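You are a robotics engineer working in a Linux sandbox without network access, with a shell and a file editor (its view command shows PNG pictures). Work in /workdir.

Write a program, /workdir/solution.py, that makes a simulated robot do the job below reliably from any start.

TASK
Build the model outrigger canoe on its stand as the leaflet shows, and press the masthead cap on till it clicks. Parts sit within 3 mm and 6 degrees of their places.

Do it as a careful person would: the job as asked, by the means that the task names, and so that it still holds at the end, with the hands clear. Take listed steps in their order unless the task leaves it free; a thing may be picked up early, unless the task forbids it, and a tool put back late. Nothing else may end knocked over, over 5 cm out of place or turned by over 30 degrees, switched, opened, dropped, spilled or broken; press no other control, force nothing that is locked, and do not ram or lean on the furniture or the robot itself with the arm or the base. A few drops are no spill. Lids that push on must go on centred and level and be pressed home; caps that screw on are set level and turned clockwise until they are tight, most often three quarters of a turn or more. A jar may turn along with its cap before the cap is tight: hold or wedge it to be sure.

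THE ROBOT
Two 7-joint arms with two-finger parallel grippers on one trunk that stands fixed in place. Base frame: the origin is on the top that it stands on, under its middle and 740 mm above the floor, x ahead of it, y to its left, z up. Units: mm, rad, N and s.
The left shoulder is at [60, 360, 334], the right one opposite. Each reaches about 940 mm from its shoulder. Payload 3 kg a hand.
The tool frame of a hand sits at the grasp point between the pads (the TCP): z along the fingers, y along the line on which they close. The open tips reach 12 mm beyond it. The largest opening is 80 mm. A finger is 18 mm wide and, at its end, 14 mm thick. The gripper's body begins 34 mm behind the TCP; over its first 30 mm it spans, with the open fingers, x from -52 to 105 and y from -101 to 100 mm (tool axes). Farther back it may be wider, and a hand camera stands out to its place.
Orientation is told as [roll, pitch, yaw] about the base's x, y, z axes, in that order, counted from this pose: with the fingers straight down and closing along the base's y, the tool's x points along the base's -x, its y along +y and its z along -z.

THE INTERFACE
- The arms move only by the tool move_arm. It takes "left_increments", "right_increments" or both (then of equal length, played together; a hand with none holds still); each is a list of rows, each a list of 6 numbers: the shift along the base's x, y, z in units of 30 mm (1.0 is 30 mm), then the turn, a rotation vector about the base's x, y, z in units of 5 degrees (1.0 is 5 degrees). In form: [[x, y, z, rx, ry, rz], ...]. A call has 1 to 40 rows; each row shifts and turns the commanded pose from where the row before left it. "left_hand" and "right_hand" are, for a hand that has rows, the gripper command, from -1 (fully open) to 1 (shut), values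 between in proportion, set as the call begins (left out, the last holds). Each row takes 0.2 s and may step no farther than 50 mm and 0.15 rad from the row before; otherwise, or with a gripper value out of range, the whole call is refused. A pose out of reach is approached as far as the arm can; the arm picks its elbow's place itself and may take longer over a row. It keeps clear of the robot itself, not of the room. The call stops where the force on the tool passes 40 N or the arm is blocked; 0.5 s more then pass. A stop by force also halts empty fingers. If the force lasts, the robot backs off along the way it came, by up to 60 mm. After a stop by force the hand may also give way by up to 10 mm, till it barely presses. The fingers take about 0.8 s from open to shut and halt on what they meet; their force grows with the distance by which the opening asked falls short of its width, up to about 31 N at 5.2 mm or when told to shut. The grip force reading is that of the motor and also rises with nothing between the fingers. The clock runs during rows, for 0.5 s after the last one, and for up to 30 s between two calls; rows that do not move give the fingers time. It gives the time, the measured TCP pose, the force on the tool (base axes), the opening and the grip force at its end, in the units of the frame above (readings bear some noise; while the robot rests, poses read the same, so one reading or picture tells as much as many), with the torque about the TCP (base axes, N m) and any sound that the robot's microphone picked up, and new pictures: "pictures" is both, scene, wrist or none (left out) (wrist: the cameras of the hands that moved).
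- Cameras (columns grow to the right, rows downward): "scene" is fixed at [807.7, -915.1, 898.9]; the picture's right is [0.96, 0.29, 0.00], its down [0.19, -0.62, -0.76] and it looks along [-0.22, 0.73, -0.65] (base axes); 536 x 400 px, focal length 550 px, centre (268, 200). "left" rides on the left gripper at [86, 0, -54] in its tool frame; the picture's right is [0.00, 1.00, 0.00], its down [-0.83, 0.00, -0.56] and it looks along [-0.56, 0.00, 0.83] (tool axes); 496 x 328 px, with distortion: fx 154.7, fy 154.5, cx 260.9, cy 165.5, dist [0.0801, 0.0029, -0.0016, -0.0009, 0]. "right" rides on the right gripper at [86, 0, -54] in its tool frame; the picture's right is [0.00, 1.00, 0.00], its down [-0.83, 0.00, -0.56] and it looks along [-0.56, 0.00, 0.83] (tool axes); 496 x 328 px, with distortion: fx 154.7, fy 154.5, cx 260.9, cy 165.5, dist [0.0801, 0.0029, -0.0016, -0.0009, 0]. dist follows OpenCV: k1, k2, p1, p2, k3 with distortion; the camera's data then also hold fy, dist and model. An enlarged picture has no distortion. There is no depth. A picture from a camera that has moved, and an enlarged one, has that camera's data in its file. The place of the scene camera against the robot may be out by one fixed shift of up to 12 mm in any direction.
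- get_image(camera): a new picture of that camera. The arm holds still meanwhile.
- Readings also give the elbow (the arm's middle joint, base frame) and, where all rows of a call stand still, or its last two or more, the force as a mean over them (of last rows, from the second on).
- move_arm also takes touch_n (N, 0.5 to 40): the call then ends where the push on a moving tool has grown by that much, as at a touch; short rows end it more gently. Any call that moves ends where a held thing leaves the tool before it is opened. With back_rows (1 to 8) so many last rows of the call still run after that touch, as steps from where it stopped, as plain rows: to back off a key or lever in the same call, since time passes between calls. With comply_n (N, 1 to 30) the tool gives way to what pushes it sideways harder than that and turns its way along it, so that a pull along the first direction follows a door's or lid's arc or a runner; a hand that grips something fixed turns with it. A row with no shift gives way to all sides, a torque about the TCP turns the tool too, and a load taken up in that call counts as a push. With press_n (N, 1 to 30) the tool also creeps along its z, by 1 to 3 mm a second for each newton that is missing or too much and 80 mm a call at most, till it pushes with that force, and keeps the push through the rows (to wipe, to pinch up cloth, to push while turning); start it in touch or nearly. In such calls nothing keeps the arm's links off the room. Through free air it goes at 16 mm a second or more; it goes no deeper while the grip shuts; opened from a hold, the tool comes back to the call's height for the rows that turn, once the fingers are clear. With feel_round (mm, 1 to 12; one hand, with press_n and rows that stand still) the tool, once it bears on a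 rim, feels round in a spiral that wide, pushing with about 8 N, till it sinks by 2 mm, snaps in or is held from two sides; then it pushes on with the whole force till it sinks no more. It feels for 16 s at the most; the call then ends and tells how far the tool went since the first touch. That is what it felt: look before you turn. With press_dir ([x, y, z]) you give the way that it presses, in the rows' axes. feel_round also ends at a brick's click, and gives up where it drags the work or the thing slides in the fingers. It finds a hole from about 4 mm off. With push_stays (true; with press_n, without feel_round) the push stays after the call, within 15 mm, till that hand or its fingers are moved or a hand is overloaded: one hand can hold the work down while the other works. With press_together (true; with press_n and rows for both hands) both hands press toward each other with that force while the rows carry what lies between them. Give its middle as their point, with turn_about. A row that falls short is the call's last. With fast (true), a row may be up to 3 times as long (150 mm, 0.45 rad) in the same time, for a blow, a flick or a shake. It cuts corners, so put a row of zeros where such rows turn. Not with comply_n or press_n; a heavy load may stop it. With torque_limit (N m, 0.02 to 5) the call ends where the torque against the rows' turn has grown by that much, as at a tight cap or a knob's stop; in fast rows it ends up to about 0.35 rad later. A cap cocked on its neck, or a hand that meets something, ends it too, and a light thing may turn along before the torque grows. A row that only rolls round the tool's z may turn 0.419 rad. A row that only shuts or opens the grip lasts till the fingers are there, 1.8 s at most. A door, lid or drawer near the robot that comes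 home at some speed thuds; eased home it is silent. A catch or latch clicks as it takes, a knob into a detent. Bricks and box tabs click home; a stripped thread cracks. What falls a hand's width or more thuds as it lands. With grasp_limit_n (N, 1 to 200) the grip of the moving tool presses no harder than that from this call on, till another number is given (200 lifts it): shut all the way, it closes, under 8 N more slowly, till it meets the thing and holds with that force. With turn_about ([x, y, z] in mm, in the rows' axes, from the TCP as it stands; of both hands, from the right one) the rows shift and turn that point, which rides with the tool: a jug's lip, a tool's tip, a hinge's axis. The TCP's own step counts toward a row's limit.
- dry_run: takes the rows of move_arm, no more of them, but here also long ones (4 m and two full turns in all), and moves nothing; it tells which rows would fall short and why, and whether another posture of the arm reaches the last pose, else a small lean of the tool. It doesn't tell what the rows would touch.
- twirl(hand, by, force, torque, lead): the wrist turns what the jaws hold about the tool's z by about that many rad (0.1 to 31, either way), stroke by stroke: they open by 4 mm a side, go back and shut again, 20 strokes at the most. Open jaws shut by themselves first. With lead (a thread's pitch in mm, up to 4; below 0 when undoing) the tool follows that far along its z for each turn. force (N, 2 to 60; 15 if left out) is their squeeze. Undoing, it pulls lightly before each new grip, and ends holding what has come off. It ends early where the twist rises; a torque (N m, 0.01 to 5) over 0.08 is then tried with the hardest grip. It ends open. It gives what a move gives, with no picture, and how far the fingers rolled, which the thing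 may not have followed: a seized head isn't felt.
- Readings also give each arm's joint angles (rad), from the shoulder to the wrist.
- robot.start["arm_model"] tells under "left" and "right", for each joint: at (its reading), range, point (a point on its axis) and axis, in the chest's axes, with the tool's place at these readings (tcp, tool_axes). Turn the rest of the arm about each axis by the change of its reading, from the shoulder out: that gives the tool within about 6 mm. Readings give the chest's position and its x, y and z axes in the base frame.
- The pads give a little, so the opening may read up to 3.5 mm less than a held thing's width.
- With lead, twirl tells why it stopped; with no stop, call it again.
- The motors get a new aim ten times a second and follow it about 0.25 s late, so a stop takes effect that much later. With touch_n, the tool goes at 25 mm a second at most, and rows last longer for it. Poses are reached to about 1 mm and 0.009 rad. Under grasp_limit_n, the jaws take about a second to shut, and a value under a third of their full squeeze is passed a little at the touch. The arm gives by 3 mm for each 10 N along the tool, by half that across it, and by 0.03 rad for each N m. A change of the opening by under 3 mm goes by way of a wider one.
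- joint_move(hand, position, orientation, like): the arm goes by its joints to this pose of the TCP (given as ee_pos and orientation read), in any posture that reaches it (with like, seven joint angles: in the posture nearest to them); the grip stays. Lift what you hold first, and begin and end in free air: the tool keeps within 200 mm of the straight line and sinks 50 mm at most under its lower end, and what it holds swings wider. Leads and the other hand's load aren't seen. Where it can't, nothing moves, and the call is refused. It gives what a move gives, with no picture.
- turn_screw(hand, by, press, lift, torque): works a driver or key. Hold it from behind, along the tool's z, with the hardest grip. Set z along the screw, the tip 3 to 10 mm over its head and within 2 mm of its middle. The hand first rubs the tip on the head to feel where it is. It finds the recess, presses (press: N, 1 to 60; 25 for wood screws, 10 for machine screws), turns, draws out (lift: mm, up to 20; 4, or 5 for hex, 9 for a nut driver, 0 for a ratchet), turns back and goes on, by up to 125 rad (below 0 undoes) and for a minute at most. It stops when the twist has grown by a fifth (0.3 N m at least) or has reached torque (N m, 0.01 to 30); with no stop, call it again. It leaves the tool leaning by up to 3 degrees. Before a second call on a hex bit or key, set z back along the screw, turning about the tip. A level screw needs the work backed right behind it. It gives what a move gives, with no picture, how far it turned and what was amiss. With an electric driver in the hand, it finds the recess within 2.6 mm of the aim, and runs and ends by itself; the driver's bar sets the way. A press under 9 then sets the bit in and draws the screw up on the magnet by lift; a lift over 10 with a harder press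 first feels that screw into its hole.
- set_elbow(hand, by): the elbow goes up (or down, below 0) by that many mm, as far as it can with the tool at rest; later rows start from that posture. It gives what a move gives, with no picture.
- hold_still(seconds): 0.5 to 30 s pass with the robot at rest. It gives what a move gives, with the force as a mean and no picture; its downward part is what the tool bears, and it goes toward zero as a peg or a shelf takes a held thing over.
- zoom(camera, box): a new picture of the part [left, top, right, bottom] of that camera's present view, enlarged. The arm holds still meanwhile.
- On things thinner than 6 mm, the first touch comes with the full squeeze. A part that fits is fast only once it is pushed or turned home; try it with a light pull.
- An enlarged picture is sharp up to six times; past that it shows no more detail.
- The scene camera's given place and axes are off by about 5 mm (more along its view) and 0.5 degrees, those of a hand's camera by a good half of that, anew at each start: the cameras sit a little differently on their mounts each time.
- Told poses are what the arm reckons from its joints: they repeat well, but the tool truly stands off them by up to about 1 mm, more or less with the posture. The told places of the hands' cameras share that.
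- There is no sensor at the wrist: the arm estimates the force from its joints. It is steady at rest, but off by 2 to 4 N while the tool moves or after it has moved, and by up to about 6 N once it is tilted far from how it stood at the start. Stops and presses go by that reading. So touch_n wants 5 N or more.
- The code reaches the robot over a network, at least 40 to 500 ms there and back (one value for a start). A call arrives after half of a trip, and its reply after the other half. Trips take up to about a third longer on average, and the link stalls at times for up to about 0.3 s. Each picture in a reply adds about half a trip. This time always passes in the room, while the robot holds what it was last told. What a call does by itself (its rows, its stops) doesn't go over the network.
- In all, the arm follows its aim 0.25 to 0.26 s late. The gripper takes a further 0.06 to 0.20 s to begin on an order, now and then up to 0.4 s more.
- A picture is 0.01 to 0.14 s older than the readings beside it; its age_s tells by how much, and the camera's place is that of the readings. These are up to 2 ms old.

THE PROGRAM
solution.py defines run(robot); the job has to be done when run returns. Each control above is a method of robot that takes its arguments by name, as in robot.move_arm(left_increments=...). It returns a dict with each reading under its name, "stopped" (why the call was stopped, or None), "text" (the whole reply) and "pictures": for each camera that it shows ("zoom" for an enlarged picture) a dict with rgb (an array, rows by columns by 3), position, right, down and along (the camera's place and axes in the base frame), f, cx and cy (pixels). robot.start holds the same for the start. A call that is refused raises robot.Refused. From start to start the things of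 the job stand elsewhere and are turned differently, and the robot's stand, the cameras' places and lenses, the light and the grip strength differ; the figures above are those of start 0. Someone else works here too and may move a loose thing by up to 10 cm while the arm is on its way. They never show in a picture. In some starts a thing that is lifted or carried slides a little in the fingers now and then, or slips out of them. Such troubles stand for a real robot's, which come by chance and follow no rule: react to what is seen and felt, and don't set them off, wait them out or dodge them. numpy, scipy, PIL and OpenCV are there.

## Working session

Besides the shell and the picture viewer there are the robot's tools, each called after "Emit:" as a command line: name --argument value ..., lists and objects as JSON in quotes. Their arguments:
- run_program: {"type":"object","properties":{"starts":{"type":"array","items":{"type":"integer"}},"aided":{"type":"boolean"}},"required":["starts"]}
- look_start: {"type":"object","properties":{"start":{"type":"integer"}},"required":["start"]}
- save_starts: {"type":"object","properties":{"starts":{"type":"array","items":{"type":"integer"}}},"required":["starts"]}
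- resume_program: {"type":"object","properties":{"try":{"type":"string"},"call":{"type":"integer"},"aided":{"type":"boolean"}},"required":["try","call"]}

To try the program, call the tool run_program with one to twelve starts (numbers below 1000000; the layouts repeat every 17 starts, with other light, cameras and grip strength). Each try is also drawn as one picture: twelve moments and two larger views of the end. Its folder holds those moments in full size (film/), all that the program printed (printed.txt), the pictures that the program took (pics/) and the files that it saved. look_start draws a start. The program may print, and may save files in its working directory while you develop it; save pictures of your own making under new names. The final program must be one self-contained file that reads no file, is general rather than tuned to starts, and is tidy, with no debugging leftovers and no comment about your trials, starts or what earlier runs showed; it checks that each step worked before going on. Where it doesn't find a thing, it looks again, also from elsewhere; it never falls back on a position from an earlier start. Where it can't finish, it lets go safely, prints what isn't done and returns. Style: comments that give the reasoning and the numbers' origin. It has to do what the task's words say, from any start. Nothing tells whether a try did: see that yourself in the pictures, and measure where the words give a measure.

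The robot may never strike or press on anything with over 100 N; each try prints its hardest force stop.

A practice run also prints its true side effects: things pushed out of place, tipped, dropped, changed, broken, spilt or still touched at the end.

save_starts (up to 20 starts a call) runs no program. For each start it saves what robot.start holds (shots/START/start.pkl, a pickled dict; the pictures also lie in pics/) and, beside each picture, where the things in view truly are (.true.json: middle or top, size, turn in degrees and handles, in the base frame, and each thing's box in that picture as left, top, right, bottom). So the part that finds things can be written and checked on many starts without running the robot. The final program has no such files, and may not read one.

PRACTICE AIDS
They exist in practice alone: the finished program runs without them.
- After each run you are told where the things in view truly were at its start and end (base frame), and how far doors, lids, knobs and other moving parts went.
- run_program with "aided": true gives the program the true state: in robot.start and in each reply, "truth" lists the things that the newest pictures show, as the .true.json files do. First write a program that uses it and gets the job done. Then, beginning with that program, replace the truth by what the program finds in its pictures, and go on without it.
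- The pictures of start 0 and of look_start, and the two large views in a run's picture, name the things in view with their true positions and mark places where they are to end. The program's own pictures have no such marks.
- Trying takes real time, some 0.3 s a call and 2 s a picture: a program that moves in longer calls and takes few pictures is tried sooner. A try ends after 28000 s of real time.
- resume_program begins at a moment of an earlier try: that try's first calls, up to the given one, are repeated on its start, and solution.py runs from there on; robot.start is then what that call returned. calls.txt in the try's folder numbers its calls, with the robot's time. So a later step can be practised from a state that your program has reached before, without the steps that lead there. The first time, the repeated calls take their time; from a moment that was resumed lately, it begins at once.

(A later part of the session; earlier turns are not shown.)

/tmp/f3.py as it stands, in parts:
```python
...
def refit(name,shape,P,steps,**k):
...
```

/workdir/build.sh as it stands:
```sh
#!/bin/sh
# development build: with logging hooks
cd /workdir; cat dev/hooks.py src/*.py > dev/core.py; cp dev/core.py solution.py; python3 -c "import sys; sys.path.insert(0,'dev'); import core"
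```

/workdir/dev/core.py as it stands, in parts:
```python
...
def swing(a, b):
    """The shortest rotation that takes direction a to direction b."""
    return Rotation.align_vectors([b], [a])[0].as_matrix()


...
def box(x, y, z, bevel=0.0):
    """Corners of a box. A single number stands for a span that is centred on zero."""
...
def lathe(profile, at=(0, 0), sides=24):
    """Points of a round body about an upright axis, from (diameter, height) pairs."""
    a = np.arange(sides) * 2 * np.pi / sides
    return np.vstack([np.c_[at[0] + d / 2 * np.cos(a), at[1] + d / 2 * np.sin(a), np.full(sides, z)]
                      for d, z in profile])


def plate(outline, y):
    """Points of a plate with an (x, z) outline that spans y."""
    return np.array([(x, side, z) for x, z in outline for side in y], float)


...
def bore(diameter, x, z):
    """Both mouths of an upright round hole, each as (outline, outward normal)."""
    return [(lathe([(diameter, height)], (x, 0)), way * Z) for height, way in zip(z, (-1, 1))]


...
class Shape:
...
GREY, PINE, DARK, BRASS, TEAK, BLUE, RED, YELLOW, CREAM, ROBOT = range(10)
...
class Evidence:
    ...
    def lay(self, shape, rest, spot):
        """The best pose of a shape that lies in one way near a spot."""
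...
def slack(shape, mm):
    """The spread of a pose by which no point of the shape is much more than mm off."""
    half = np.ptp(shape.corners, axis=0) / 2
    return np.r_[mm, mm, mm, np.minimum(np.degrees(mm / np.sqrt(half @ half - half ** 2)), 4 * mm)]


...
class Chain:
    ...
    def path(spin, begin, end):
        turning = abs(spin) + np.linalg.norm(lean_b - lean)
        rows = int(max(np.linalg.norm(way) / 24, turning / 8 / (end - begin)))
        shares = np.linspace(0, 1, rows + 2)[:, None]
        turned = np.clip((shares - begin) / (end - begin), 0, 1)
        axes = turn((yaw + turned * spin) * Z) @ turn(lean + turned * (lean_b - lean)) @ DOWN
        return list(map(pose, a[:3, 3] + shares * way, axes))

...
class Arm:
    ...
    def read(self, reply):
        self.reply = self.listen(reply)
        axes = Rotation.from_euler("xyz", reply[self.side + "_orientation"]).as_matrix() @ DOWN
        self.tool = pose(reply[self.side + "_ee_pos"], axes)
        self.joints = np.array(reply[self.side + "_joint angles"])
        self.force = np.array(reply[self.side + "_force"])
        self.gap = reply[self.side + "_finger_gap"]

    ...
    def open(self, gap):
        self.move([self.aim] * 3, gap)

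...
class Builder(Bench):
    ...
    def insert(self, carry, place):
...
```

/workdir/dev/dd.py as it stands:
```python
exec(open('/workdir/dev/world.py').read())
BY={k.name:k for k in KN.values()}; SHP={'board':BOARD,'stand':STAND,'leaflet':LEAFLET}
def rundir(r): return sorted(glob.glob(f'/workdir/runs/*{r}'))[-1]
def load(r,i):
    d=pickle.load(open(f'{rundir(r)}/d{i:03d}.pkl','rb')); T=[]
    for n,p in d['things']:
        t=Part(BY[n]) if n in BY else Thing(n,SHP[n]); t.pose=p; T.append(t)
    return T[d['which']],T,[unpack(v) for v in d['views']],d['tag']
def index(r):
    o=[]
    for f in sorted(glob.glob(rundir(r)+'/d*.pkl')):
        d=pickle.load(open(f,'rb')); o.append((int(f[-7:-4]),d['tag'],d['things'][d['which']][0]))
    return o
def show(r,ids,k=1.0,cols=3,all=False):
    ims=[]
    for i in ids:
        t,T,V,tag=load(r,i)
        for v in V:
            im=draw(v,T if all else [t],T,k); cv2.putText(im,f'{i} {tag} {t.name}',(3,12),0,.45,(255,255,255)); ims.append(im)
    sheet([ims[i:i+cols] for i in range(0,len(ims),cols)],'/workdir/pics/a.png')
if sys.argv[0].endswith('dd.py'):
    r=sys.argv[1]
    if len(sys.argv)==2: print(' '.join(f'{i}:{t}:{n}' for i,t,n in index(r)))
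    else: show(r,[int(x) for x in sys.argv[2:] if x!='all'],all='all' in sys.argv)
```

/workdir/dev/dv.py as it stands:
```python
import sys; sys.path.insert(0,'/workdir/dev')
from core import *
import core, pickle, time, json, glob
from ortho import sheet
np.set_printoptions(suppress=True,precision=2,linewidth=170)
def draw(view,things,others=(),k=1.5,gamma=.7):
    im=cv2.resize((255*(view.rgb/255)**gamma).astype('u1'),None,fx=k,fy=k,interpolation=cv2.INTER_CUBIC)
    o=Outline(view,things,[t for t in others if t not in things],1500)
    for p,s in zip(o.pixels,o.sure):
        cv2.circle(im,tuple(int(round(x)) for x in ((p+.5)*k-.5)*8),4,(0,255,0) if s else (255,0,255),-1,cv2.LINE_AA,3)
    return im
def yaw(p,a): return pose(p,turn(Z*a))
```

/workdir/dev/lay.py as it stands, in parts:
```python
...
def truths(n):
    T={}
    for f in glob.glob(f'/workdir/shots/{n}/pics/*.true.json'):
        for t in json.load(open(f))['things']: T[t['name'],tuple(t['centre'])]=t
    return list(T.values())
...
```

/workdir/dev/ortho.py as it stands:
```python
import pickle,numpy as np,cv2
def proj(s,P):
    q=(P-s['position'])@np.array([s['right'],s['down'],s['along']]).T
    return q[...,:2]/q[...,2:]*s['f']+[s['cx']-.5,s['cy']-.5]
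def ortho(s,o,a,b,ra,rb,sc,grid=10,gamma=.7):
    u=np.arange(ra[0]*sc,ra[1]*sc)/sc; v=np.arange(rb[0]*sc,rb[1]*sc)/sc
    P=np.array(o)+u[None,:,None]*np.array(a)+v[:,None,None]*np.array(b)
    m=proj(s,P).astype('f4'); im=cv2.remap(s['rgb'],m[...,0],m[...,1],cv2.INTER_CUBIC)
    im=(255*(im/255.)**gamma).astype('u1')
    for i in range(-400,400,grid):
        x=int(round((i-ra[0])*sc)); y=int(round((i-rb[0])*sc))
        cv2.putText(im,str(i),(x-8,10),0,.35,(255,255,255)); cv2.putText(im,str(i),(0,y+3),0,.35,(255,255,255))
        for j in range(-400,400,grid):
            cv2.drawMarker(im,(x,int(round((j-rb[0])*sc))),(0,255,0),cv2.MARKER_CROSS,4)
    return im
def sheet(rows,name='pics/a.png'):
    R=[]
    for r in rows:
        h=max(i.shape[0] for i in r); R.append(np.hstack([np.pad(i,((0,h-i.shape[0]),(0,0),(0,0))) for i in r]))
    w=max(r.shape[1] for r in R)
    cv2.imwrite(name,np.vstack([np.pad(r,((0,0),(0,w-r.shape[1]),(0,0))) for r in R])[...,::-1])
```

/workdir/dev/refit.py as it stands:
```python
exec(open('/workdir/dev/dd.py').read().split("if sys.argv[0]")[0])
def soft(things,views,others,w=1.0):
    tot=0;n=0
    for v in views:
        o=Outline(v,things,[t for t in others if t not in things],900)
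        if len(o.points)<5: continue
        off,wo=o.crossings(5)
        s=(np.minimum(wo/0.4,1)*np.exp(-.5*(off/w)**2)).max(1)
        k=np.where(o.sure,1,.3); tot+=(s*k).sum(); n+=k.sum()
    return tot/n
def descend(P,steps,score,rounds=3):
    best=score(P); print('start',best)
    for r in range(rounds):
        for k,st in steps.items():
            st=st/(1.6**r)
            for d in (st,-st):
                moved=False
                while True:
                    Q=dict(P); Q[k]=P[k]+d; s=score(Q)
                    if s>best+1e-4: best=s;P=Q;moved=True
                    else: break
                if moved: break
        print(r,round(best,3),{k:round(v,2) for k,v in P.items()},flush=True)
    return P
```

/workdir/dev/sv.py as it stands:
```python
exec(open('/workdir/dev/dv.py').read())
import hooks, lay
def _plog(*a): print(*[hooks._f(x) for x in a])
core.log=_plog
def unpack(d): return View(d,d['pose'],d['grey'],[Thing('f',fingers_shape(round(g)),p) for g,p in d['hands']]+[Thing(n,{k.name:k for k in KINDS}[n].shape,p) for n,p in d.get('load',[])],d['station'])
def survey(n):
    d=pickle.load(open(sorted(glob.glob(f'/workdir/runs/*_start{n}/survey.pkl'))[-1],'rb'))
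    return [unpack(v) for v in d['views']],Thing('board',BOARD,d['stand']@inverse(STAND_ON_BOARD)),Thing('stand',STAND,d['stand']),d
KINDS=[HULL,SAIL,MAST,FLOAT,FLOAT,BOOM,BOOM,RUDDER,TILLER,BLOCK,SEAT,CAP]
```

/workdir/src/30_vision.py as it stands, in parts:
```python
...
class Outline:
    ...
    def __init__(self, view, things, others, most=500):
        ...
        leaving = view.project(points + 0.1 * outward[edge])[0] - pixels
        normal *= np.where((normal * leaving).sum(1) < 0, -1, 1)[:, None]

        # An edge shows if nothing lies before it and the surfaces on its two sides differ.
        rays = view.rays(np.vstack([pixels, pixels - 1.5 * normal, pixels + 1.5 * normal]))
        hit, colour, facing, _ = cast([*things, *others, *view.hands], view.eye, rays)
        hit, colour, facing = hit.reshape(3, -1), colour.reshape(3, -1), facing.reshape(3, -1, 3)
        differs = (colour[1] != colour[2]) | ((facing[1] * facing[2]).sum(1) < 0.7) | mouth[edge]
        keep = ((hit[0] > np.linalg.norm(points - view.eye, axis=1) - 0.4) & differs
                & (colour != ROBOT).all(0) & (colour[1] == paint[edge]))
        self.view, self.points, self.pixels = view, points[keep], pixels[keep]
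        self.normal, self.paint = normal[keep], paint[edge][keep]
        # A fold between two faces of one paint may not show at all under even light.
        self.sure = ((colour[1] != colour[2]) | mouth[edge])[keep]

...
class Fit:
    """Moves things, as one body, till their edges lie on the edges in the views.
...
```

```bash
cd /workdir && for r in 20 24 29 30 31; do echo "== $r"; awk '/===== sail/{f=1} /===== cap/{f=0} f' runs/017_start$r/log.txt | grep -E "plan|in hand|seated|down|felt|proud|TROUBLE|sits" | cut -c1-170 | head -${N:-26}; done
```

```text
== 20
plan left sail cost 1.40 grip (0.00 -5.78 10.9) 17.50 33.50 33.50 [-179.88 (-3.93 -12.2 -0.00)] [-179.64 (-0.29 -15.1 0.00)] high 325.67 tries 1 1
in hand 1 0.87 187 (0.30 -0.07 -0.05 1.10 -0.06 -0.91) 17.40
in hand 1 0.86 234 (0.16 -0.38 -0.16 0.33 0.93 -0.02) 17.40
seated mast 0.94 212 (0.23 -0.09 -0.02 0.58 0.39 0.00)
in hand 1 0.87 240 (0.16 -0.25 0.03 0.14 0.28 -0.08) 17.40
down (0.33 0.13 -0.93) (-0.60 -0.10 3.60)
in hand 1 0.88 225 (0.12 -0.16 -0.08 0.15 0.33 -0.04) 17.40
proud (-0.91) [1.10 0.41]
seated mast 0.91 50 (0.20 -0.01 -0.01 0.34 1.13 -0.00)
sits sail 1.72 1.71 (0.11 0.67 -1.58 -2.37 -4.98 0.31)
seated sail 0.93 332 (0.07 0.28 -0.07 -0.90 -1.76 0.84)
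== 24
plan left sail cost 1.39 grip (0.00 -5.78 10.9) 17.50 33.50 33.50 [179.99 (-3.99 -12.0 -0.00)] [-179.84 (-0.10 -15.0 0.00)] high 326.26 tries 1 1
in hand 1 0.93 184 (-0.06 0.20 0.31 1.27 0.80 -0.76) 17.50
in hand 1 0.94 247 (-0.17 -0.19 0.04 0.28 0.50 0.00) 17.50
seated mast 0.92 210 (0.10 -0.05 -0.01 0.57 -0.05 0.00)
in hand 1 0.94 257 (-0.09 -0.03 0.04 0.10 -0.08 -0.09) 17.50
down (0.06 0.02 25.8) (-1.10 -0.70 2.60)
in hand 1 0.95 257 (-0.18 -0.04 0.11 -0.03 -0.01 -0.08) 17.50
proud (25.8) [25.78 0.23]
seated mast 0.94 213 (0.05 -0.01 -0.04 -0.12 -0.08 -0.00)
in hand 1 0.94 260 (-0.03 -0.04 -0.00 0.09 0.05 -0.05) 17.50
down (0.59 -0.41 25.8) (-0.40 0.30 1.30)
felt (0.39 -0.31 25.3) (-0.10 -2.00 9.10)
in hand 1 0.94 259 (-0.21 0.03 0.08 0.04 -0.09 -0.06) 17.50
proud (25.3) [25.30 0.43]
seated mast 0.94 210 (-0.01 0.00 -0.08 -0.06 -0.08 0.00)
in hand 1 0.94 260 (-0.02 -0.05 0.01 0.05 0.12 -0.03) 17.50
down (0.08 -0.21 25.9) (-1.10 -0.90 3.60)
felt (-0.42 0.19 25.6) (-0.90 -0.50 8.10)
in hand 1 0.96 258 (-0.11 0.01 0.04 0.03 -0.09 -0.04) 17.50
proud (25.6) [25.60 0.75]
seated mast 0.93 218 (-0.12 0.06 0.02 0.04 -0.18 -0.00)
in hand 1 0.94 262 (0.04 -0.03 -0.04 0.03 0.07 0.01) 17.50
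down (-0.00 0.19 25.9) (-0.50 -0.20 3.20)
felt (-1.10 -0.01 25.5) (-0.50 -1.10 7.70)
in hand 1 0.94 255 (-0.00 -0.02 0.04 -0.00 -0.17 -0.03) 17.50
proud (25.4) [25.45 0.99]
== 29
plan left sail cost 1.40 grip (0.00 -5.78 10.9) 17.50 33.50 33.50 [-179.80 (-4.18 -12.4 0.00)] [-179.65 (0.08 -15.0 0.00)] high 326.13 tries 1 1
in hand 1 0.94 187 (-0.12 0.01 0.29 0.88 0.52 -0.60) 17.40
in hand 1 0.96 241 (-0.32 -0.30 0.00 0.21 1.19 0.21) 17.40
seated mast 0.96 217 (0.13 -0.04 -0.06 -0.01 0.14 0.00)
in hand 1 0.94 239 (0.05 -0.14 0.10 0.00 -0.10 -0.10) 17.40
down (0.88 -0.15 -0.56) (-2.10 0.50 3.30)
in hand 1 0.95 228 (0.16 -0.24 -0.17 -0.19 -0.14 0.04) 17.40
proud (-0.41) [1.02 0.43]
seated mast 0.91 50 (0.01 -0.02 -0.00 -0.01 0.75 0.00)
sits sail 0.64 1.07 (0.29 0.39 -0.42 -2.20 -4.35 0.18)
seated sail 0.96 332 (0.17 0.26 -0.01 -0.45 -1.03 0.53)
== 30
plan left sail cost 1.40 grip (0.00 -5.78 10.9) 17.50 33.50 33.50 [179.84 (-4.32 -12.2 0.00)] [179.72 (0.05 -15.0 -0.00)] high 326.31 tries 1 1
in hand 1 0.94 184 (-0.16 0.13 0.36 1.05 0.79 -0.70) 17.60
in hand 1 0.93 236 (-0.34 -0.15 0.13 0.34 0.53 0.30) 17.60
seated mast 0.88 214 (0.04 -0.02 0.03 -0.19 0.14 -0.00)
in hand 1 0.92 240 (-0.07 -0.01 0.00 0.10 0.18 -0.02) 17.60
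down (0.96 0.19 25.9) (-0.30 -1.40 -0.10)
in hand 1 0.91 241 (-0.05 0.03 -0.01 0.06 -0.11 -0.05) 17.60
proud (25.9) [25.94 0.51]
seated mast 0.91 211 (0.08 -0.09 -0.03 0.12 -0.06 0.00)
in hand 1 0.93 241 (0.01 -0.02 0.03 0.05 0.00 -0.04) 17.60
down (0.68 -1.00 25.9) (0.10 -0.70 1.10)
felt (-0.02 0.10 25.7) (0.60 -0.60 4.10)
in hand 1 0.91 239 (-0.11 0.03 0.00 0.17 -0.12 -0.05) 17.60
proud (25.7) [25.71 0.75]
seated mast 0.90 207 (0.14 -0.08 -0.01 0.09 0.02 0.00)
in hand 1 0.92 237 (0.00 0.00 0.01 0.03 -0.00 0.00) 17.60
down (-0.14 0.06 26.1) (-0.10 -1.20 2.10)
felt (-0.44 0.56 25.6) (0.40 -0.50 6.90)
in hand 1 0.92 240 (0.03 -0.03 -0.03 0.07 -0.10 -0.00) 17.60
proud (25.6) [25.66 0.30]
seated mast 0.93 212 (0.10 -0.07 0.01 -0.12 -0.01 0.00)
in hand 1 0.93 240 (0.03 -0.02 -0.01 0.02 0.04 -0.00) 17.60
down (1.19 -0.04 26.0) (0.80 -0.40 -0.90)
felt (0.09 0.86 25.7) (-0.10 -0.30 6.10)
in hand 1 0.90 239 (0.04 -0.01 -0.02 0.04 -0.12 0.01) 17.60
proud (25.6) [25.59 0.34]
== 31
plan left sail cost 1.34 grip (0.00 -5.78 10.9) 17.50 33.50 33.50 [-179.88 (-4.14 -12.3 0.00)] [-179.75 (0.13 -14.9 -0.00)] high 326.66 tries 1 1
in hand 1 0.90 185 (-0.12 0.25 0.47 1.13 1.04 -0.95) 17.40
TROUBLE there is no way to carry the sail
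plan left sail cost 1.35 grip (0.00 -5.78 10.9) 17.50 33.50 33.50 [-179.90 (-4.39 -12.5 0.00)] [-179.75 (0.13 -14.9 -0.00)] high 326.66 tries 1 1
in hand 1 0.91 183 (-0.17 0.15 0.46 1.04 -0.09 -0.85) 17.40
in hand 1 0.95 222 (0.05 -0.23 -0.30 -0.63 -1.37 0.41) 17.40
seated mast 0.92 223 (-0.45 0.06 0.00 -0.20 -0.24 -0.01)
in hand 1 0.94 225 (0.10 -0.11 0.12 0.16 -0.06 -0.05) 17.40
down (0.39 -0.15 -0.60) (1.30 1.50 5.60)
in hand 1 0.95 207 (0.01 -0.08 0.00 0.05 0.02 -0.02) 17.40
proud (-0.60) [0.78 0.22]
seated mast 0.74 31 (0.03 -0.08 -0.00 1.00 0.83 -0.00)
sits sail 0.62 1.32 (0.51 0.08 0.35 -2.83 -4.41 0.36)
seated sail 0.93 324 (0.17 0.01 0.00 -0.28 -1.01 0.04)
```

```bash
cd /workdir && python3 dev/dd.py 017_start24 | tr ' ' '\n' | grep -E "sail|mast" | tr '\n' ' '; cat dev/world.py; python3 dev/dd.py 017_start24 110 111 112
```

```text
56:inspect:mast 57:ready:mast 58:hand:mast 59:hand:mast 61:hand:mast 62:hand:mast 63:inspect:mast 97:inspect:mast 98:ready:mast 99:hand:mast 100:hand:mast 101:mate:mast 102:hand:mast 103:hand:mast 104:inspect:mast 105:inspect:sail 106:ready:sail 107:hand:sail 108:hand:sail 109:mate:mast 110:hand:sail 111:hand:sail 112:mate:mast 113:hand:sail 114:hand:sail 115:mate:mast 116:hand:sail 117:hand:sail 118:mate:mast 119:hand:sail 120:hand:sail 121:inspect:sail 122:ready:sail 123:hand:sail 124:hand:sail 125:mate:mast 126:hand:sail 127:hand:sail 128:inspect:sail 133:mate:mast exec(open('/workdir/dev/sv.py').read())
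KN={'hull':HULL,'float':FLOAT,'boom':BOOM,'block':BLOCK,'seat':SEAT,'rudder':RUDDER,'tiller':TILLER,'mast':MAST,'sail':SAIL,'cap':CAP}
class FakeRobot:
    def __init__(s,n): s.start=pickle.load(open(f'/workdir/shots/{n}/start.pkl','rb'))
def arms(n):
    A=[Arm(FakeRobot(n),s,[]) for s in('left','right')]
    for a in A: a.aim=a.tool=a.parking; a.joints=a.chain.follow(np.array([-.09,-.7,-.1,2.61,-.07,1.23,-.14]),a.parking)[0]
    return A
def world(n):
    T=lay.truths(n); B=[t for t in T if t['name']=='canoe work board'][0]['centre']
    board=Thing('board',BOARD,upright((B[0],B[1],0))); stand=Thing('stand',STAND,board.pose@STAND_ON_BOARD)
    L=[t for t in T if 'leaflet' in t['name']]; L=L[0] if L else dict(centre=[B[0]-296,B[1],0],yaw=90)
    leaf=Thing('leaflet',LEAFLET,upright((*L['centre'][:2],0),L['yaw']-90)@pose((96,0,0)))
    parts=[]; rel=Relief([board,stand])
    for t in T:
        k=KN.get(t['name'].split()[-1])
        if k in (None,SAIL,MAST,RUDDER,TILLER,BOOM): continue
        p=Part(k); R=turn(t['yaw']*Z)@(turn(t['tilt']*X) if t['tilt']>60 else np.eye(3))
        p.pose=pose(t['centre']-R@k.shape.middle,R)
        if 10<t['tilt']<60: p.pose=bedded(k.shape,p.pose,rel)
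        else: p.pose=shifted(p.pose,-rel.room(np.vstack([p.corners,apply(p.pose,k.shape.skin(400)[0])]),0)*Z)
        parts.append(p)
    for k in (SAIL,MAST,RUDDER,TILLER,BOOM):
        for h in k.homes: p=Part(k); p.pose=board.pose@h; parts.append(p)
    return [board,stand,leaf],parts
S=lambda x,z,yaw=0,y=0: upright((x,y,z),yaw)
ORDER=[(HULL,[S(0,0)]),(FLOAT,[S(0,0,0,80),S(0,0,0,-80)]),(BOOM,[S(60,44,90),S(-60,44,90)]),(SEAT,[S(-99,44)]),(BLOCK,[S(8,44)]),(RUDDER,[S(-153,44)]),(TILLER,[S(-153,64)]),(MAST,[S(8,44)]),(SAIL,[S(8,179)]),(CAP,[S(8,196)])]
```

View /workdir/pics/a.png

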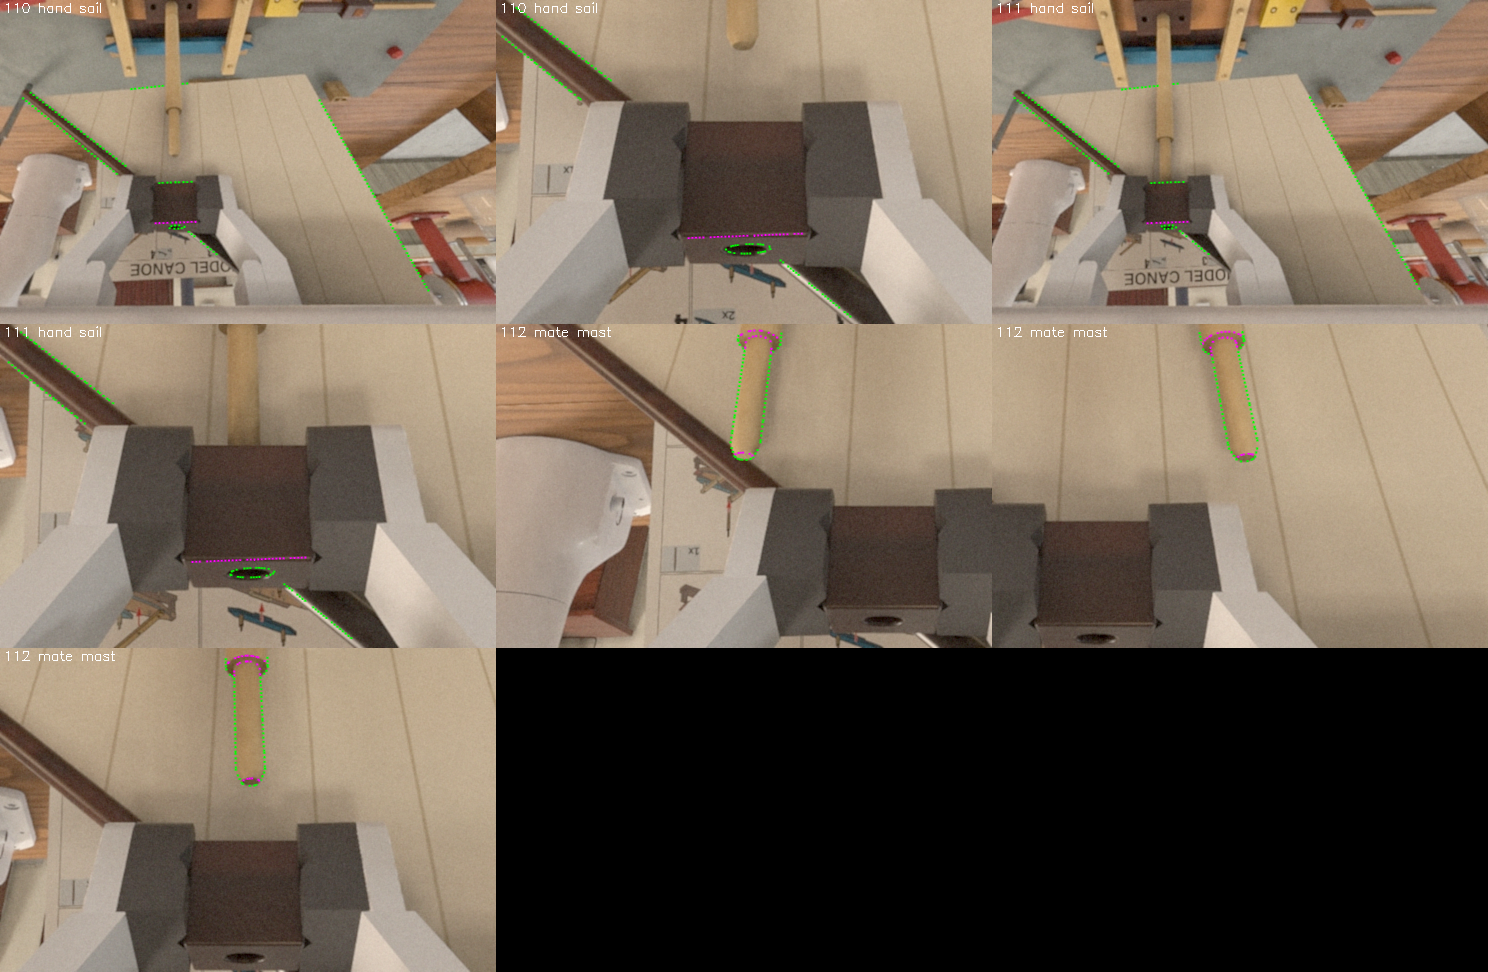

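```bash
cd /workdir && cat dev/sv.py
```

```text
exec(open('/workdir/dev/dv.py').read())
import hooks, lay
def _plog(*a): print(*[hooks._f(x) for x in a])
core.log=_plog
def unpack(d): return View(d,d['pose'],d['grey'],[Thing('f',fingers_shape(round(g)),p) for g,p in d['hands']]+[Thing(n,{k.name:k for k in KINDS}[n].shape,p) for n,p in d.get('load',[])],d['station'])
def survey(n):
    d=pickle.load(open(sorted(glob.glob(f'/workdir/runs/*_start{n}/survey.pkl'))[-1],'rb'))
    return [unpack(v) for v in d['views']],Thing('board',BOARD,d['stand']@inverse(STAND_ON_BOARD)),Thing('stand',STAND,d['stand']),d
KINDS=[HULL,SAIL,MAST,FLOAT,FLOAT,BOOM,BOOM,RUDDER,TILLER,BLOCK,SEAT,CAP]
```

```bash
cd /workdir && cat /tmp/f3.py; cat dev/dv.py; python3 - <<'E'
import sys; sys.path.insert(0,'dev'); import lay
for t in lay.truths(0):
    if any(k in t['name'] for k in ('mast','sail','cap','tiller','rudder','leaflet')): print(t)
E
for r in 20 24 29 30 31; do echo "== $r"; awk '/===== mast [0-9]/{f=1} /===== sail/{f=0} /===== cap/{f=1} f' runs/017_start$r/log.txt | grep -E "=====|down|felt|proud|TROUBLE|sits (mast|cap)|^cap" | cut -c1-100 | head -14; done
```

```text
exec(open('/workdir/dev/refit.py').read())
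core.log=lambda *a:None
for n in ('smooth','paints','likeness'): setattr(View,n,functools.lru_cache(None)(getattr(View,n).__wrapped__))
RUNS=['013_start10','014_start0','014_start2','014_start5']
def gather(name,tags=('inspect','ready','placed','hand')):
    out=[]
    for r in RUNS:
        nh=0
        for i,tag,n in index(r):
            if n==name and tag in tags:
                if tag=='hand':
                    nh+=1
                    if nh>1: continue
                t,T,V,_=load(r,i)
                if Fit([t],V,T,slack(t.shape,1)).score>.7: out.append((t,T,V,tag))
    return out
def refit(name,shape,P,steps,**k):
    sets=gather(name,**k); print('==',name,len(sets))
    def score(P):
        sh=shape(P); s=0
        for t,T,V,tag in sets:
            t.shape=sh; p=t.pose; f=Fit.__new__(Fit); f.polish=lambda r,f=f:Fit.polish(f,r) if r==4 else None
            f.__init__([t],V,T,slack(sh,1),search=False); s+=soft([t],V,T,1.0); t.pose=p
        return s/len(sets)
    return descend(P,steps,score,2)
if __name__=='__main__':
  if sys.argv[1]=='a':
    refit('seat',lambda P:Shape([(YELLOW,box(32,34,(0,9)))],bore(P['d'],-9,(0,9))+bore(P['d'],9,(0,9)),P['r']),dict(r=.4,d=6.2),dict(r=.25,d=.2))
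    refit('mast block',lambda P:Shape([(DARK,box(48,32,(0,18)))],bore(P['d'],-16,(0,18))+bore(P['D'],0,(0,18))+bore(P['d'],16,(0,18)),P['r']),dict(r=.4,d=6.2,D=10.8),dict(r=.25,d=.2,D=.2))
    refit('boom',lambda P:Shape([(PINE,box(188,14,(0,9)))],[m for x in(-80,0,80) for m in bore(P['d'],x,(0,9))],P['r']),dict(r=.4,d=6.2),dict(r=.25,d=.2),tags=('ready','hand'))
    refit('cap',lambda P:Shape([(RED,lathe([(15,0),(15,P['h']),(P['t'],P['H'])],sides=32))],bore(P['d'],0,(0,)),P['r']),dict(r=.4,d=8,h=13,t=6,H=18),dict(r=.25,d=.2,h=.3,t=.5))
  else:
    refit('tiller',lambda P:Shape([(DARK,box(P['L'],13,(0,P['H']))),(DARK,box((11,48),P['w'],(P['a'],P['b']),P['c']))],mortise(P['m'],(0,P['H'])),P['r']),dict(r=.4,L=22,H=13,w=8,a=0,b=8,c=1.2,m=7),dict(r=.25,m=.2,c=.4,w=.3,a=.4,b=.4,H=.3,L=.3))
    def rud(P):
        pin=np.vstack([box(6,6,(-11.8,0)),box(4.4,4.4,(-13,-11.8))]); ten=np.vstack([box(P['t'],P['t'],(20,P['th'])),box(P['tt'],P['tt'],(P['th'],38))])
        blade=plate([(P['x0'],0),(P['x0'],-33),(-36,-33),(-36,P['z1']),(-18,P['z2'])],(-P['w'],P['w']))
        return Shape([(TEAK,box((-18,6),12,(0,20))),(TEAK,pin),(TEAK,ten),(RED,blade)],(),P['r'])
    refit('rudder',rud,dict(r=.4,t=6,th=34.5,tt=1.2,x0=-9.6,z1=-14,z2=3.7,w=3),dict(r=.3,w=.2,t=.2,th=.5,tt=.5,x0=.5,z1=.7,z2=.7))
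import sys; sys.path.insert(0,'/workdir/dev')
from core import *
import core, pickle, time, json, glob
from ortho import sheet
np.set_printoptions(suppress=True,precision=2,linewidth=170)
def draw(view,things,others=(),k=1.5,gamma=.7):
    im=cv2.resize((255*(view.rgb/255)**gamma).astype('u1'),None,fx=k,fy=k,interpolation=cv2.INTER_CUBIC)
    o=Outline(view,things,[t for t in others if t not in things],1500)
    for p,s in zip(o.pixels,o.sure):
        cv2.circle(im,tuple(int(round(x)) for x in ((p+.5)*k-.5)*8),4,(0,255,0) if s else (255,0,255),-1,cv2.LINE_AA,3)
    return im
def yaw(p,a): return pose(p,turn(Z*a))
{'name': 'mast block', 'centre': [387.0, -318.0, 21.0], 'size': [48.0, 32.0, 18.0], 'yaw': 15.0, 'tilt': 0, 'foot_top_z': [12.0, 30.0]}
{'name': 'canoe rudder', 'centre': [325.0, -265.0, 51.0], 'size': [42.0, 12.0, 71.0], 'yaw': 90.0, 'tilt': 0, 'foot_top_z': [15.0, 86.0]}
{'name': 'canoe tiller', 'centre': [585.0, -149.0, 26.0], 'size': [59.0, 13.0, 13.0], 'yaw': 90.0, 'tilt': 0, 'foot_top_z': [19.0, 32.0], 'box': [15, 153, 66, 163]}
{'name': 'canoe mast', 'centre': [525.0, 342.0, 93.0], 'size': [10.0, 10.0, 162.0], 'yaw': 90.0, 'tilt': 0, 'foot_top_z': [12.0, 174.0], 'box': [300, 131, 335, 187]}
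{'name': 'lateen sail', 'centre': [337.0, 255.0, 112.0], 'size': [216.0, 22.0, 179.0], 'yaw': 90.0, 'tilt': 4, 'foot_top_z': [16.0, 207.0]}
{'name': 'masthead cap', 'centre': [403.0, 417.0, 8.0], 'size': [15.0, 15.0, 18.0], 'yaw': -8.0, 'tilt': 132, 'foot_top_z': [-4.0, 21.0], 'box': [358, 40, 378, 57]}
{'name': 'canoe leaflet', 'centre': [163.0, 40.0, 133.0], 'size': [420.0, 193.0, 265.0], 'yaw': 88.0, 'tilt': 0, 'foot_top_z': [0.0, 265.0]}
== 20
===== mast 920.30 cpu 40 rss 378
down (1.02 -0.30 -0.46) (-1.00 0.50 6.00)
proud (-0.43) [0.80 0.68]
sits mast 0.75 0.27 (-0.36 -0.07 -0.65 0.11 -0.25 -0.00)
===== cap 1110.10 cpu 46 rss 378
down (1.12 0.46 -0.10) (-2.50 0.10 4.00)
cap (0.82 -0.04 -0.80) (-2.40 1.40 2.50)
sits cap 1.75 1.68 (1.05 0.95 -1.04 1.50 -0.75 -0.00)
sits mast block 0.44 1.03 (-0.05 -0.43 0.09 0.72 -0.71 -0.22)
sits mast 1.52 3.48 (0.34 -1.46 -0.28 -2.15 -2.74 -0.00)
sits cap 1.16 2.27 (0.03 1.14 0.21 -2.27 -0.02 0.00)
== 24
===== mast 1256.10 cpu 55 rss 383
down (0.28 -0.20 -0.44) (0.60 0.80 4.40)
proud (-0.47) [0.59 0.29]
sits mast 0.62 0.08 (0.08 0.14 -0.59 0.00 -0.08 0.00)
===== cap 1693.00 cpu 68 rss 383
down (0.27 1.60 0.83) (-1.10 1.20 6.00)
cap (0.27 0.90 0.53) (-1.10 -0.60 7.70)
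cap (0.47 1.20 -0.57) (-0.60 1.00 7.30)
sits cap 1.09 1.58 (-0.97 -0.49 -0.11 -1.29 -0.91 0.00)
sits mast block 0.70 0.96 (0.65 -0.13 0.21 0.76 0.33 -0.49)
sits mast 1.38 3.43 (1.16 -0.74 -0.16 -2.16 -2.66 0.00)
sits cap 0.97 2.00 (-0.87 -0.41 0.12 1.18 -1.61 0.00)
== 29
===== mast 815.60 cpu 57 rss 374
down (0.17 0.17 -0.50) (-1.40 0.30 6.00)
proud (-0.52) [0.53 0.18]
sits mast 0.25 0.08 (0.01 0.25 0.00 0.07 -0.03 -0.00)
===== cap 963.60 cpu 63 rss 374
down (1.37 -0.26 0.87) (-1.60 0.20 5.60)
cap (0.97 -0.36 0.77) (-1.60 0.90 7.80)
cap (0.87 -0.36 0.67) (-1.10 1.00 9.40)
cap (1.07 -0.66 -0.13) (-1.70 0.90 8.10)
sits cap 0.81 0.10 (-0.46 -0.08 0.66 -0.04 0.09 -0.00)
sits mast block 0.21 0.65 (0.11 0.17 -0.05 0.02 0.11 0.64)
sits mast 0.80 3.51 (0.64 -0.27 0.39 -2.56 -2.41 -0.00)
sits cap 0.16 0.84 (-0.01 -0.06 0.15 0.41 -0.74 -0.00)
== 30
===== mast 808.40 cpu 43 rss 374
down (0.38 -0.27 -0.30) (-0.50 1.00 4.90)
proud (-0.34) [0.88 0.27]
sits mast 0.60 0.04 (0.06 0.38 -0.47 -0.04 0.02 0.00)
===== cap 1243.10 cpu 54 rss 374
TROUBLE the cap does not sit squarely between the pads
===== cap 1292.00 cpu 57 rss 384
TROUBLE the cap does not sit squarely between the pads
===== cap 1344.30 cpu 58 rss 384
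TROUBLE the cap does not sit squarely between the pads
===== cap 1388.80 cpu 60 rss 386
down (-0.02 -0.09 1.45) (-3.00 1.10 6.20)
cap (0.38 -0.49 0.45) (-2.80 1.50 7.50)
sits cap 1.01 0.58 (-1.00 -0.02 0.13 -0.28 -0.50 0.00)
== 31
===== mast 886.10 cpu 50 rss 378
down (1.01 -0.52 1.61) (-0.20 -0.40 5.30)
proud (1.56) [1.72 0.50]
sits mast 0.29 0.11 (-0.19 -0.20 -0.08 0.08 -0.08 -0.00)
===== cap 1109.80 cpu 57 rss 378
down (-0.13 0.84 0.61) (-0.10 0.20 7.10)
cap (0.07 1.04 0.51) (1.60 2.30 7.30)
cap (0.37 0.74 0.41) (1.10 0.90 9.30)
cap (-0.33 0.94 -0.09) (1.60 0.80 9.70)
sits cap 1.02 0.65 (-0.70 -0.69 0.29 0.33 -0.56 0.00)
sits mast block 0.49 0.34 (-0.05 -0.43 0.22 0.16 0.17 0.24)
sits mast 0.61 2.81 (-0.06 -0.60 -0.02 -1.70 -2.24 0.00)
sits cap 1.26 1.60 (-0.77 -0.98 -0.11 1.15 -1.11 0.00)
```

```bash
cd /workdir && python3 - <<'E'
import sys; sys.path.insert(0,'dev'); from ed import *
sub('30_vision.py',"""        keep = ((hit[0] > np.linalg.norm(points - view.eye, axis=1) - 0.4) & differs
                & (colour != ROBOT).all(0) & (colour[1] == paint[edge]))
""","""        buried = np.linalg.norm(points - view.eye, axis=1) - hit[0]     # as a rounded edge is, a little
        keep = (buried < 1) & differs & (colour != ROBOT).all(0) & (colour[1] == paint[edge])
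""")
E
./build.sh; cat > /tmp/f4.py <<'E'
exec(open('/tmp/f3.py').read().split("if __name__")[0])
RUNS=['017_start20','017_start24','017_start29','017_start30','017_start31']
def gather(name,tags=None):
    out=[]
    for r in RUNS:
        I=[x for x in index(r) if x[2]==name]
        for (i,tag,n),(j,tag2,_) in zip(I,I[1:]+[(0,0,0)]):
            if tag=='inspect':
                t,T,V,_=load(r,i)
                if tag2=='ready': V=V+load(r,j)[2]
                if Fit([t],V,T,slack(t.shape,1)).score>.7: out.append((t,T,V,tag))
        if name=='mast':
            i=[x[0] for x in I if x[1]=='mate']
            for k in (i[0],i[-1]): t,T,V,_=load(r,k); out.append((t,T,V,'mate'))
        i=[x[0] for x in I if x[1]=='hand']
        t,T,V,_=load(r,i[1]); out.append((t,T,V,'hand'))
    return out
def sail(P):
    tack,peak=np.array([P['tx'],P['yy'],P['tz']]),np.array([P['px'],P['yy'],P['pz']])
    yard=lathe([(P['yd'],0),(P['yd'],np.linalg.norm(peak-tack))],sides=16)@swing(Z,peak-tack).T
    cloth=plate([(P['ax'],P['az']),(P['bx'],83),(P['cx'],P['cz'])],(P['cy']-.6,P['cy']+.6))
    return Shape([(DARK,box(P['a'],(P['y0'],P['y1']),(P['z0'],P['z1']))),(DARK,yard+tack),(CREAM,cloth)],bore(P['d'],0,(P['z0'],P['z1'])),P['r'])
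def mast(P):
    return Shape([(PINE,lathe([(7.5,0),(10,1.5),(10,37),(P['D'],P['s'])])),(PINE,lathe([(P['d'],P['s']),(P['d'],P['c']),(P['t'],162)]))])
if __name__=='__main__':
  if sys.argv[1]=='sail':
    refit('sail',sail,dict(tx=103,tz=-72,px=-108,pz=92,yy=11,yd=6,ax=94,az=-67,bx=-100,cx=-97,cz=-87,cy=11,a=17.5,y0=-8.5,y1=8.5,z0=0,z1=16,d=6.6,r=1.),dict(yy=.5,cy=.5,yd=.3,tz=.6,pz=.6,az=.7,cz=.7,bx=.7,cx=.7,a=.3,y0=.3,y1=.3,z1=.3,d=.2,r=.3))
  else: refit('mast',mast,dict(D=9.3,s=135,d=5.7,c=159.5,t=3.5),dict(D=.2,s=.5,d=.15,c=.5,t=.4))
E
nproc; (timeout 560 python3 /tmp/f4.py sail > /tmp/o1 2>&1 &  timeout 560 python3 /tmp/f4.py mast > /tmp/o2 2>&1; wait); cat /tmp/o1 /tmp/o2
```

```text
2
== sail 18
start 0.8205837983092861
0 0.875 {'tx': 103, 'tz': -71.4, 'px': -108, 'pz': 90.2, 'yy': 11.5, 'yd': 5.7, 'ax': 94, 'az': -68.4, 'bx': -100, 'cx': -97.7, 'cz': -87.7, 'cy': 11, 'a': 17.8, 'y0': -8.5, 'y1': 9.4, 'z0': 0, 'z1': 16, 'd': 6.6, 'r': 1.3}
1 0.888 {'tx': 103, 'tz': -71.03, 'px': -108, 'pz': 90.2, 'yy': 11.5, 'yd': 5.89, 'ax': 94, 'az': -68.4, 'bx': -100, 'cx': -97.7, 'cz': -87.26, 'cy': 11, 'a': 17.8, 'y0': -8.5, 'y1': 9.4, 'z0': 0, 'z1': 16, 'd': 6.6, 'r': 1.49}
== mast 25
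start 0.8593849287051512
0 0.859 {'D': 9.3, 's': 135, 'd': 5.7, 'c': 159.5, 't': 3.5}
1 0.86 {'D': 9.3, 's': 135, 'd': 5.7, 'c': 159.81, 't': 3.5}
```

```bash
cd /workdir && cat > /tmp/f5.py <<'E'
exec(open('/tmp/f4.py').read().rsplit("if __name__",1)[0])
P=dict(tx=103,tz=-71,px=-108,pz=90.2,yy=11.5,yd=5.9,ax=94,az=-68.4,bx=-100,cx=-97.7,cz=-87.3,cy=11,a=17.8,y0=-8.5,y1=9.4,z0=0,z1=16,d=6.6,r=1.5)
if sys.argv[1]=='b': P.update(a=18,y0=-9,y1=9,yy=11,cy=10.7,yd=6)
refit('sail',sail,P,dict(yy=.3,cy=.3,yd=.2,tz=.4,pz=.4,az=.5,cz=.5,bx=.5,cx=.5,a=.2,y0=.2,y1=.2,z1=.3,z0=.3,d=.2,r=.3,tx=.7,px=.7))
E
(timeout 560 python3 /tmp/f5.py a > /tmp/o1 2>&1 &  timeout 560 python3 /tmp/f5.py b > /tmp/o2 2>&1; wait); cat /tmp/o1 /tmp/o2; python3 dev/dd.py 017_start24 105 106 127
```

```text
== sail 18
start 0.887976365328949
0 0.892 {'tx': 103, 'tz': -71, 'px': -107.3, 'pz': 90.2, 'yy': 11.5, 'yd': 5.9, 'ax': 94, 'az': -68.4, 'bx': -100, 'cx': -97.2, 'cz': -86.8, 'cy': 11, 'a': 17.8, 'y0': -8.5, 'y1': 9.4, 'z0': 0, 'z1': 16, 'd': 6.4, 'r': 1.5}
1 0.897 {'tx': 103, 'tz': -71, 'px': -107.3, 'pz': 90.2, 'yy': 11.31, 'yd': 5.9, 'ax': 94, 'az': -68.4, 'bx': -100, 'cx': -97.51, 'cz': -86.49, 'cy': 11.19, 'a': 17.8, 'y0': -8.5, 'y1': 9.4, 'z0': 0, 'z1': 16, 'd': 6.27, 'r': 1.5}
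== sail 18
start 0.8847085826707467
0 0.888 {'tx': 103, 'tz': -71, 'px': -108, 'pz': 90.2, 'yy': 11.3, 'yd': 5.8, 'ax': 94, 'az': -68.4, 'bx': -100, 'cx': -97.2, 'cz': -87.3, 'cy': 10.7, 'a': 18, 'y0': -9, 'y1': 9, 'z0': 0, 'z1': 16, 'd': 6.6, 'r': 1.5}
1 0.891 {'tx': 103, 'tz': -71, 'px': -108, 'pz': 90.2, 'yy': 11.11, 'yd': 5.8, 'ax': 94, 'az': -68.4, 'bx': -100, 'cx': -97.2, 'cz': -87.3, 'cy': 10.7, 'a': 18, 'y0': -9, 'y1': 9.25, 'z0': 0, 'z1': 16, 'd': 6.6, 'r': 1.5}
```

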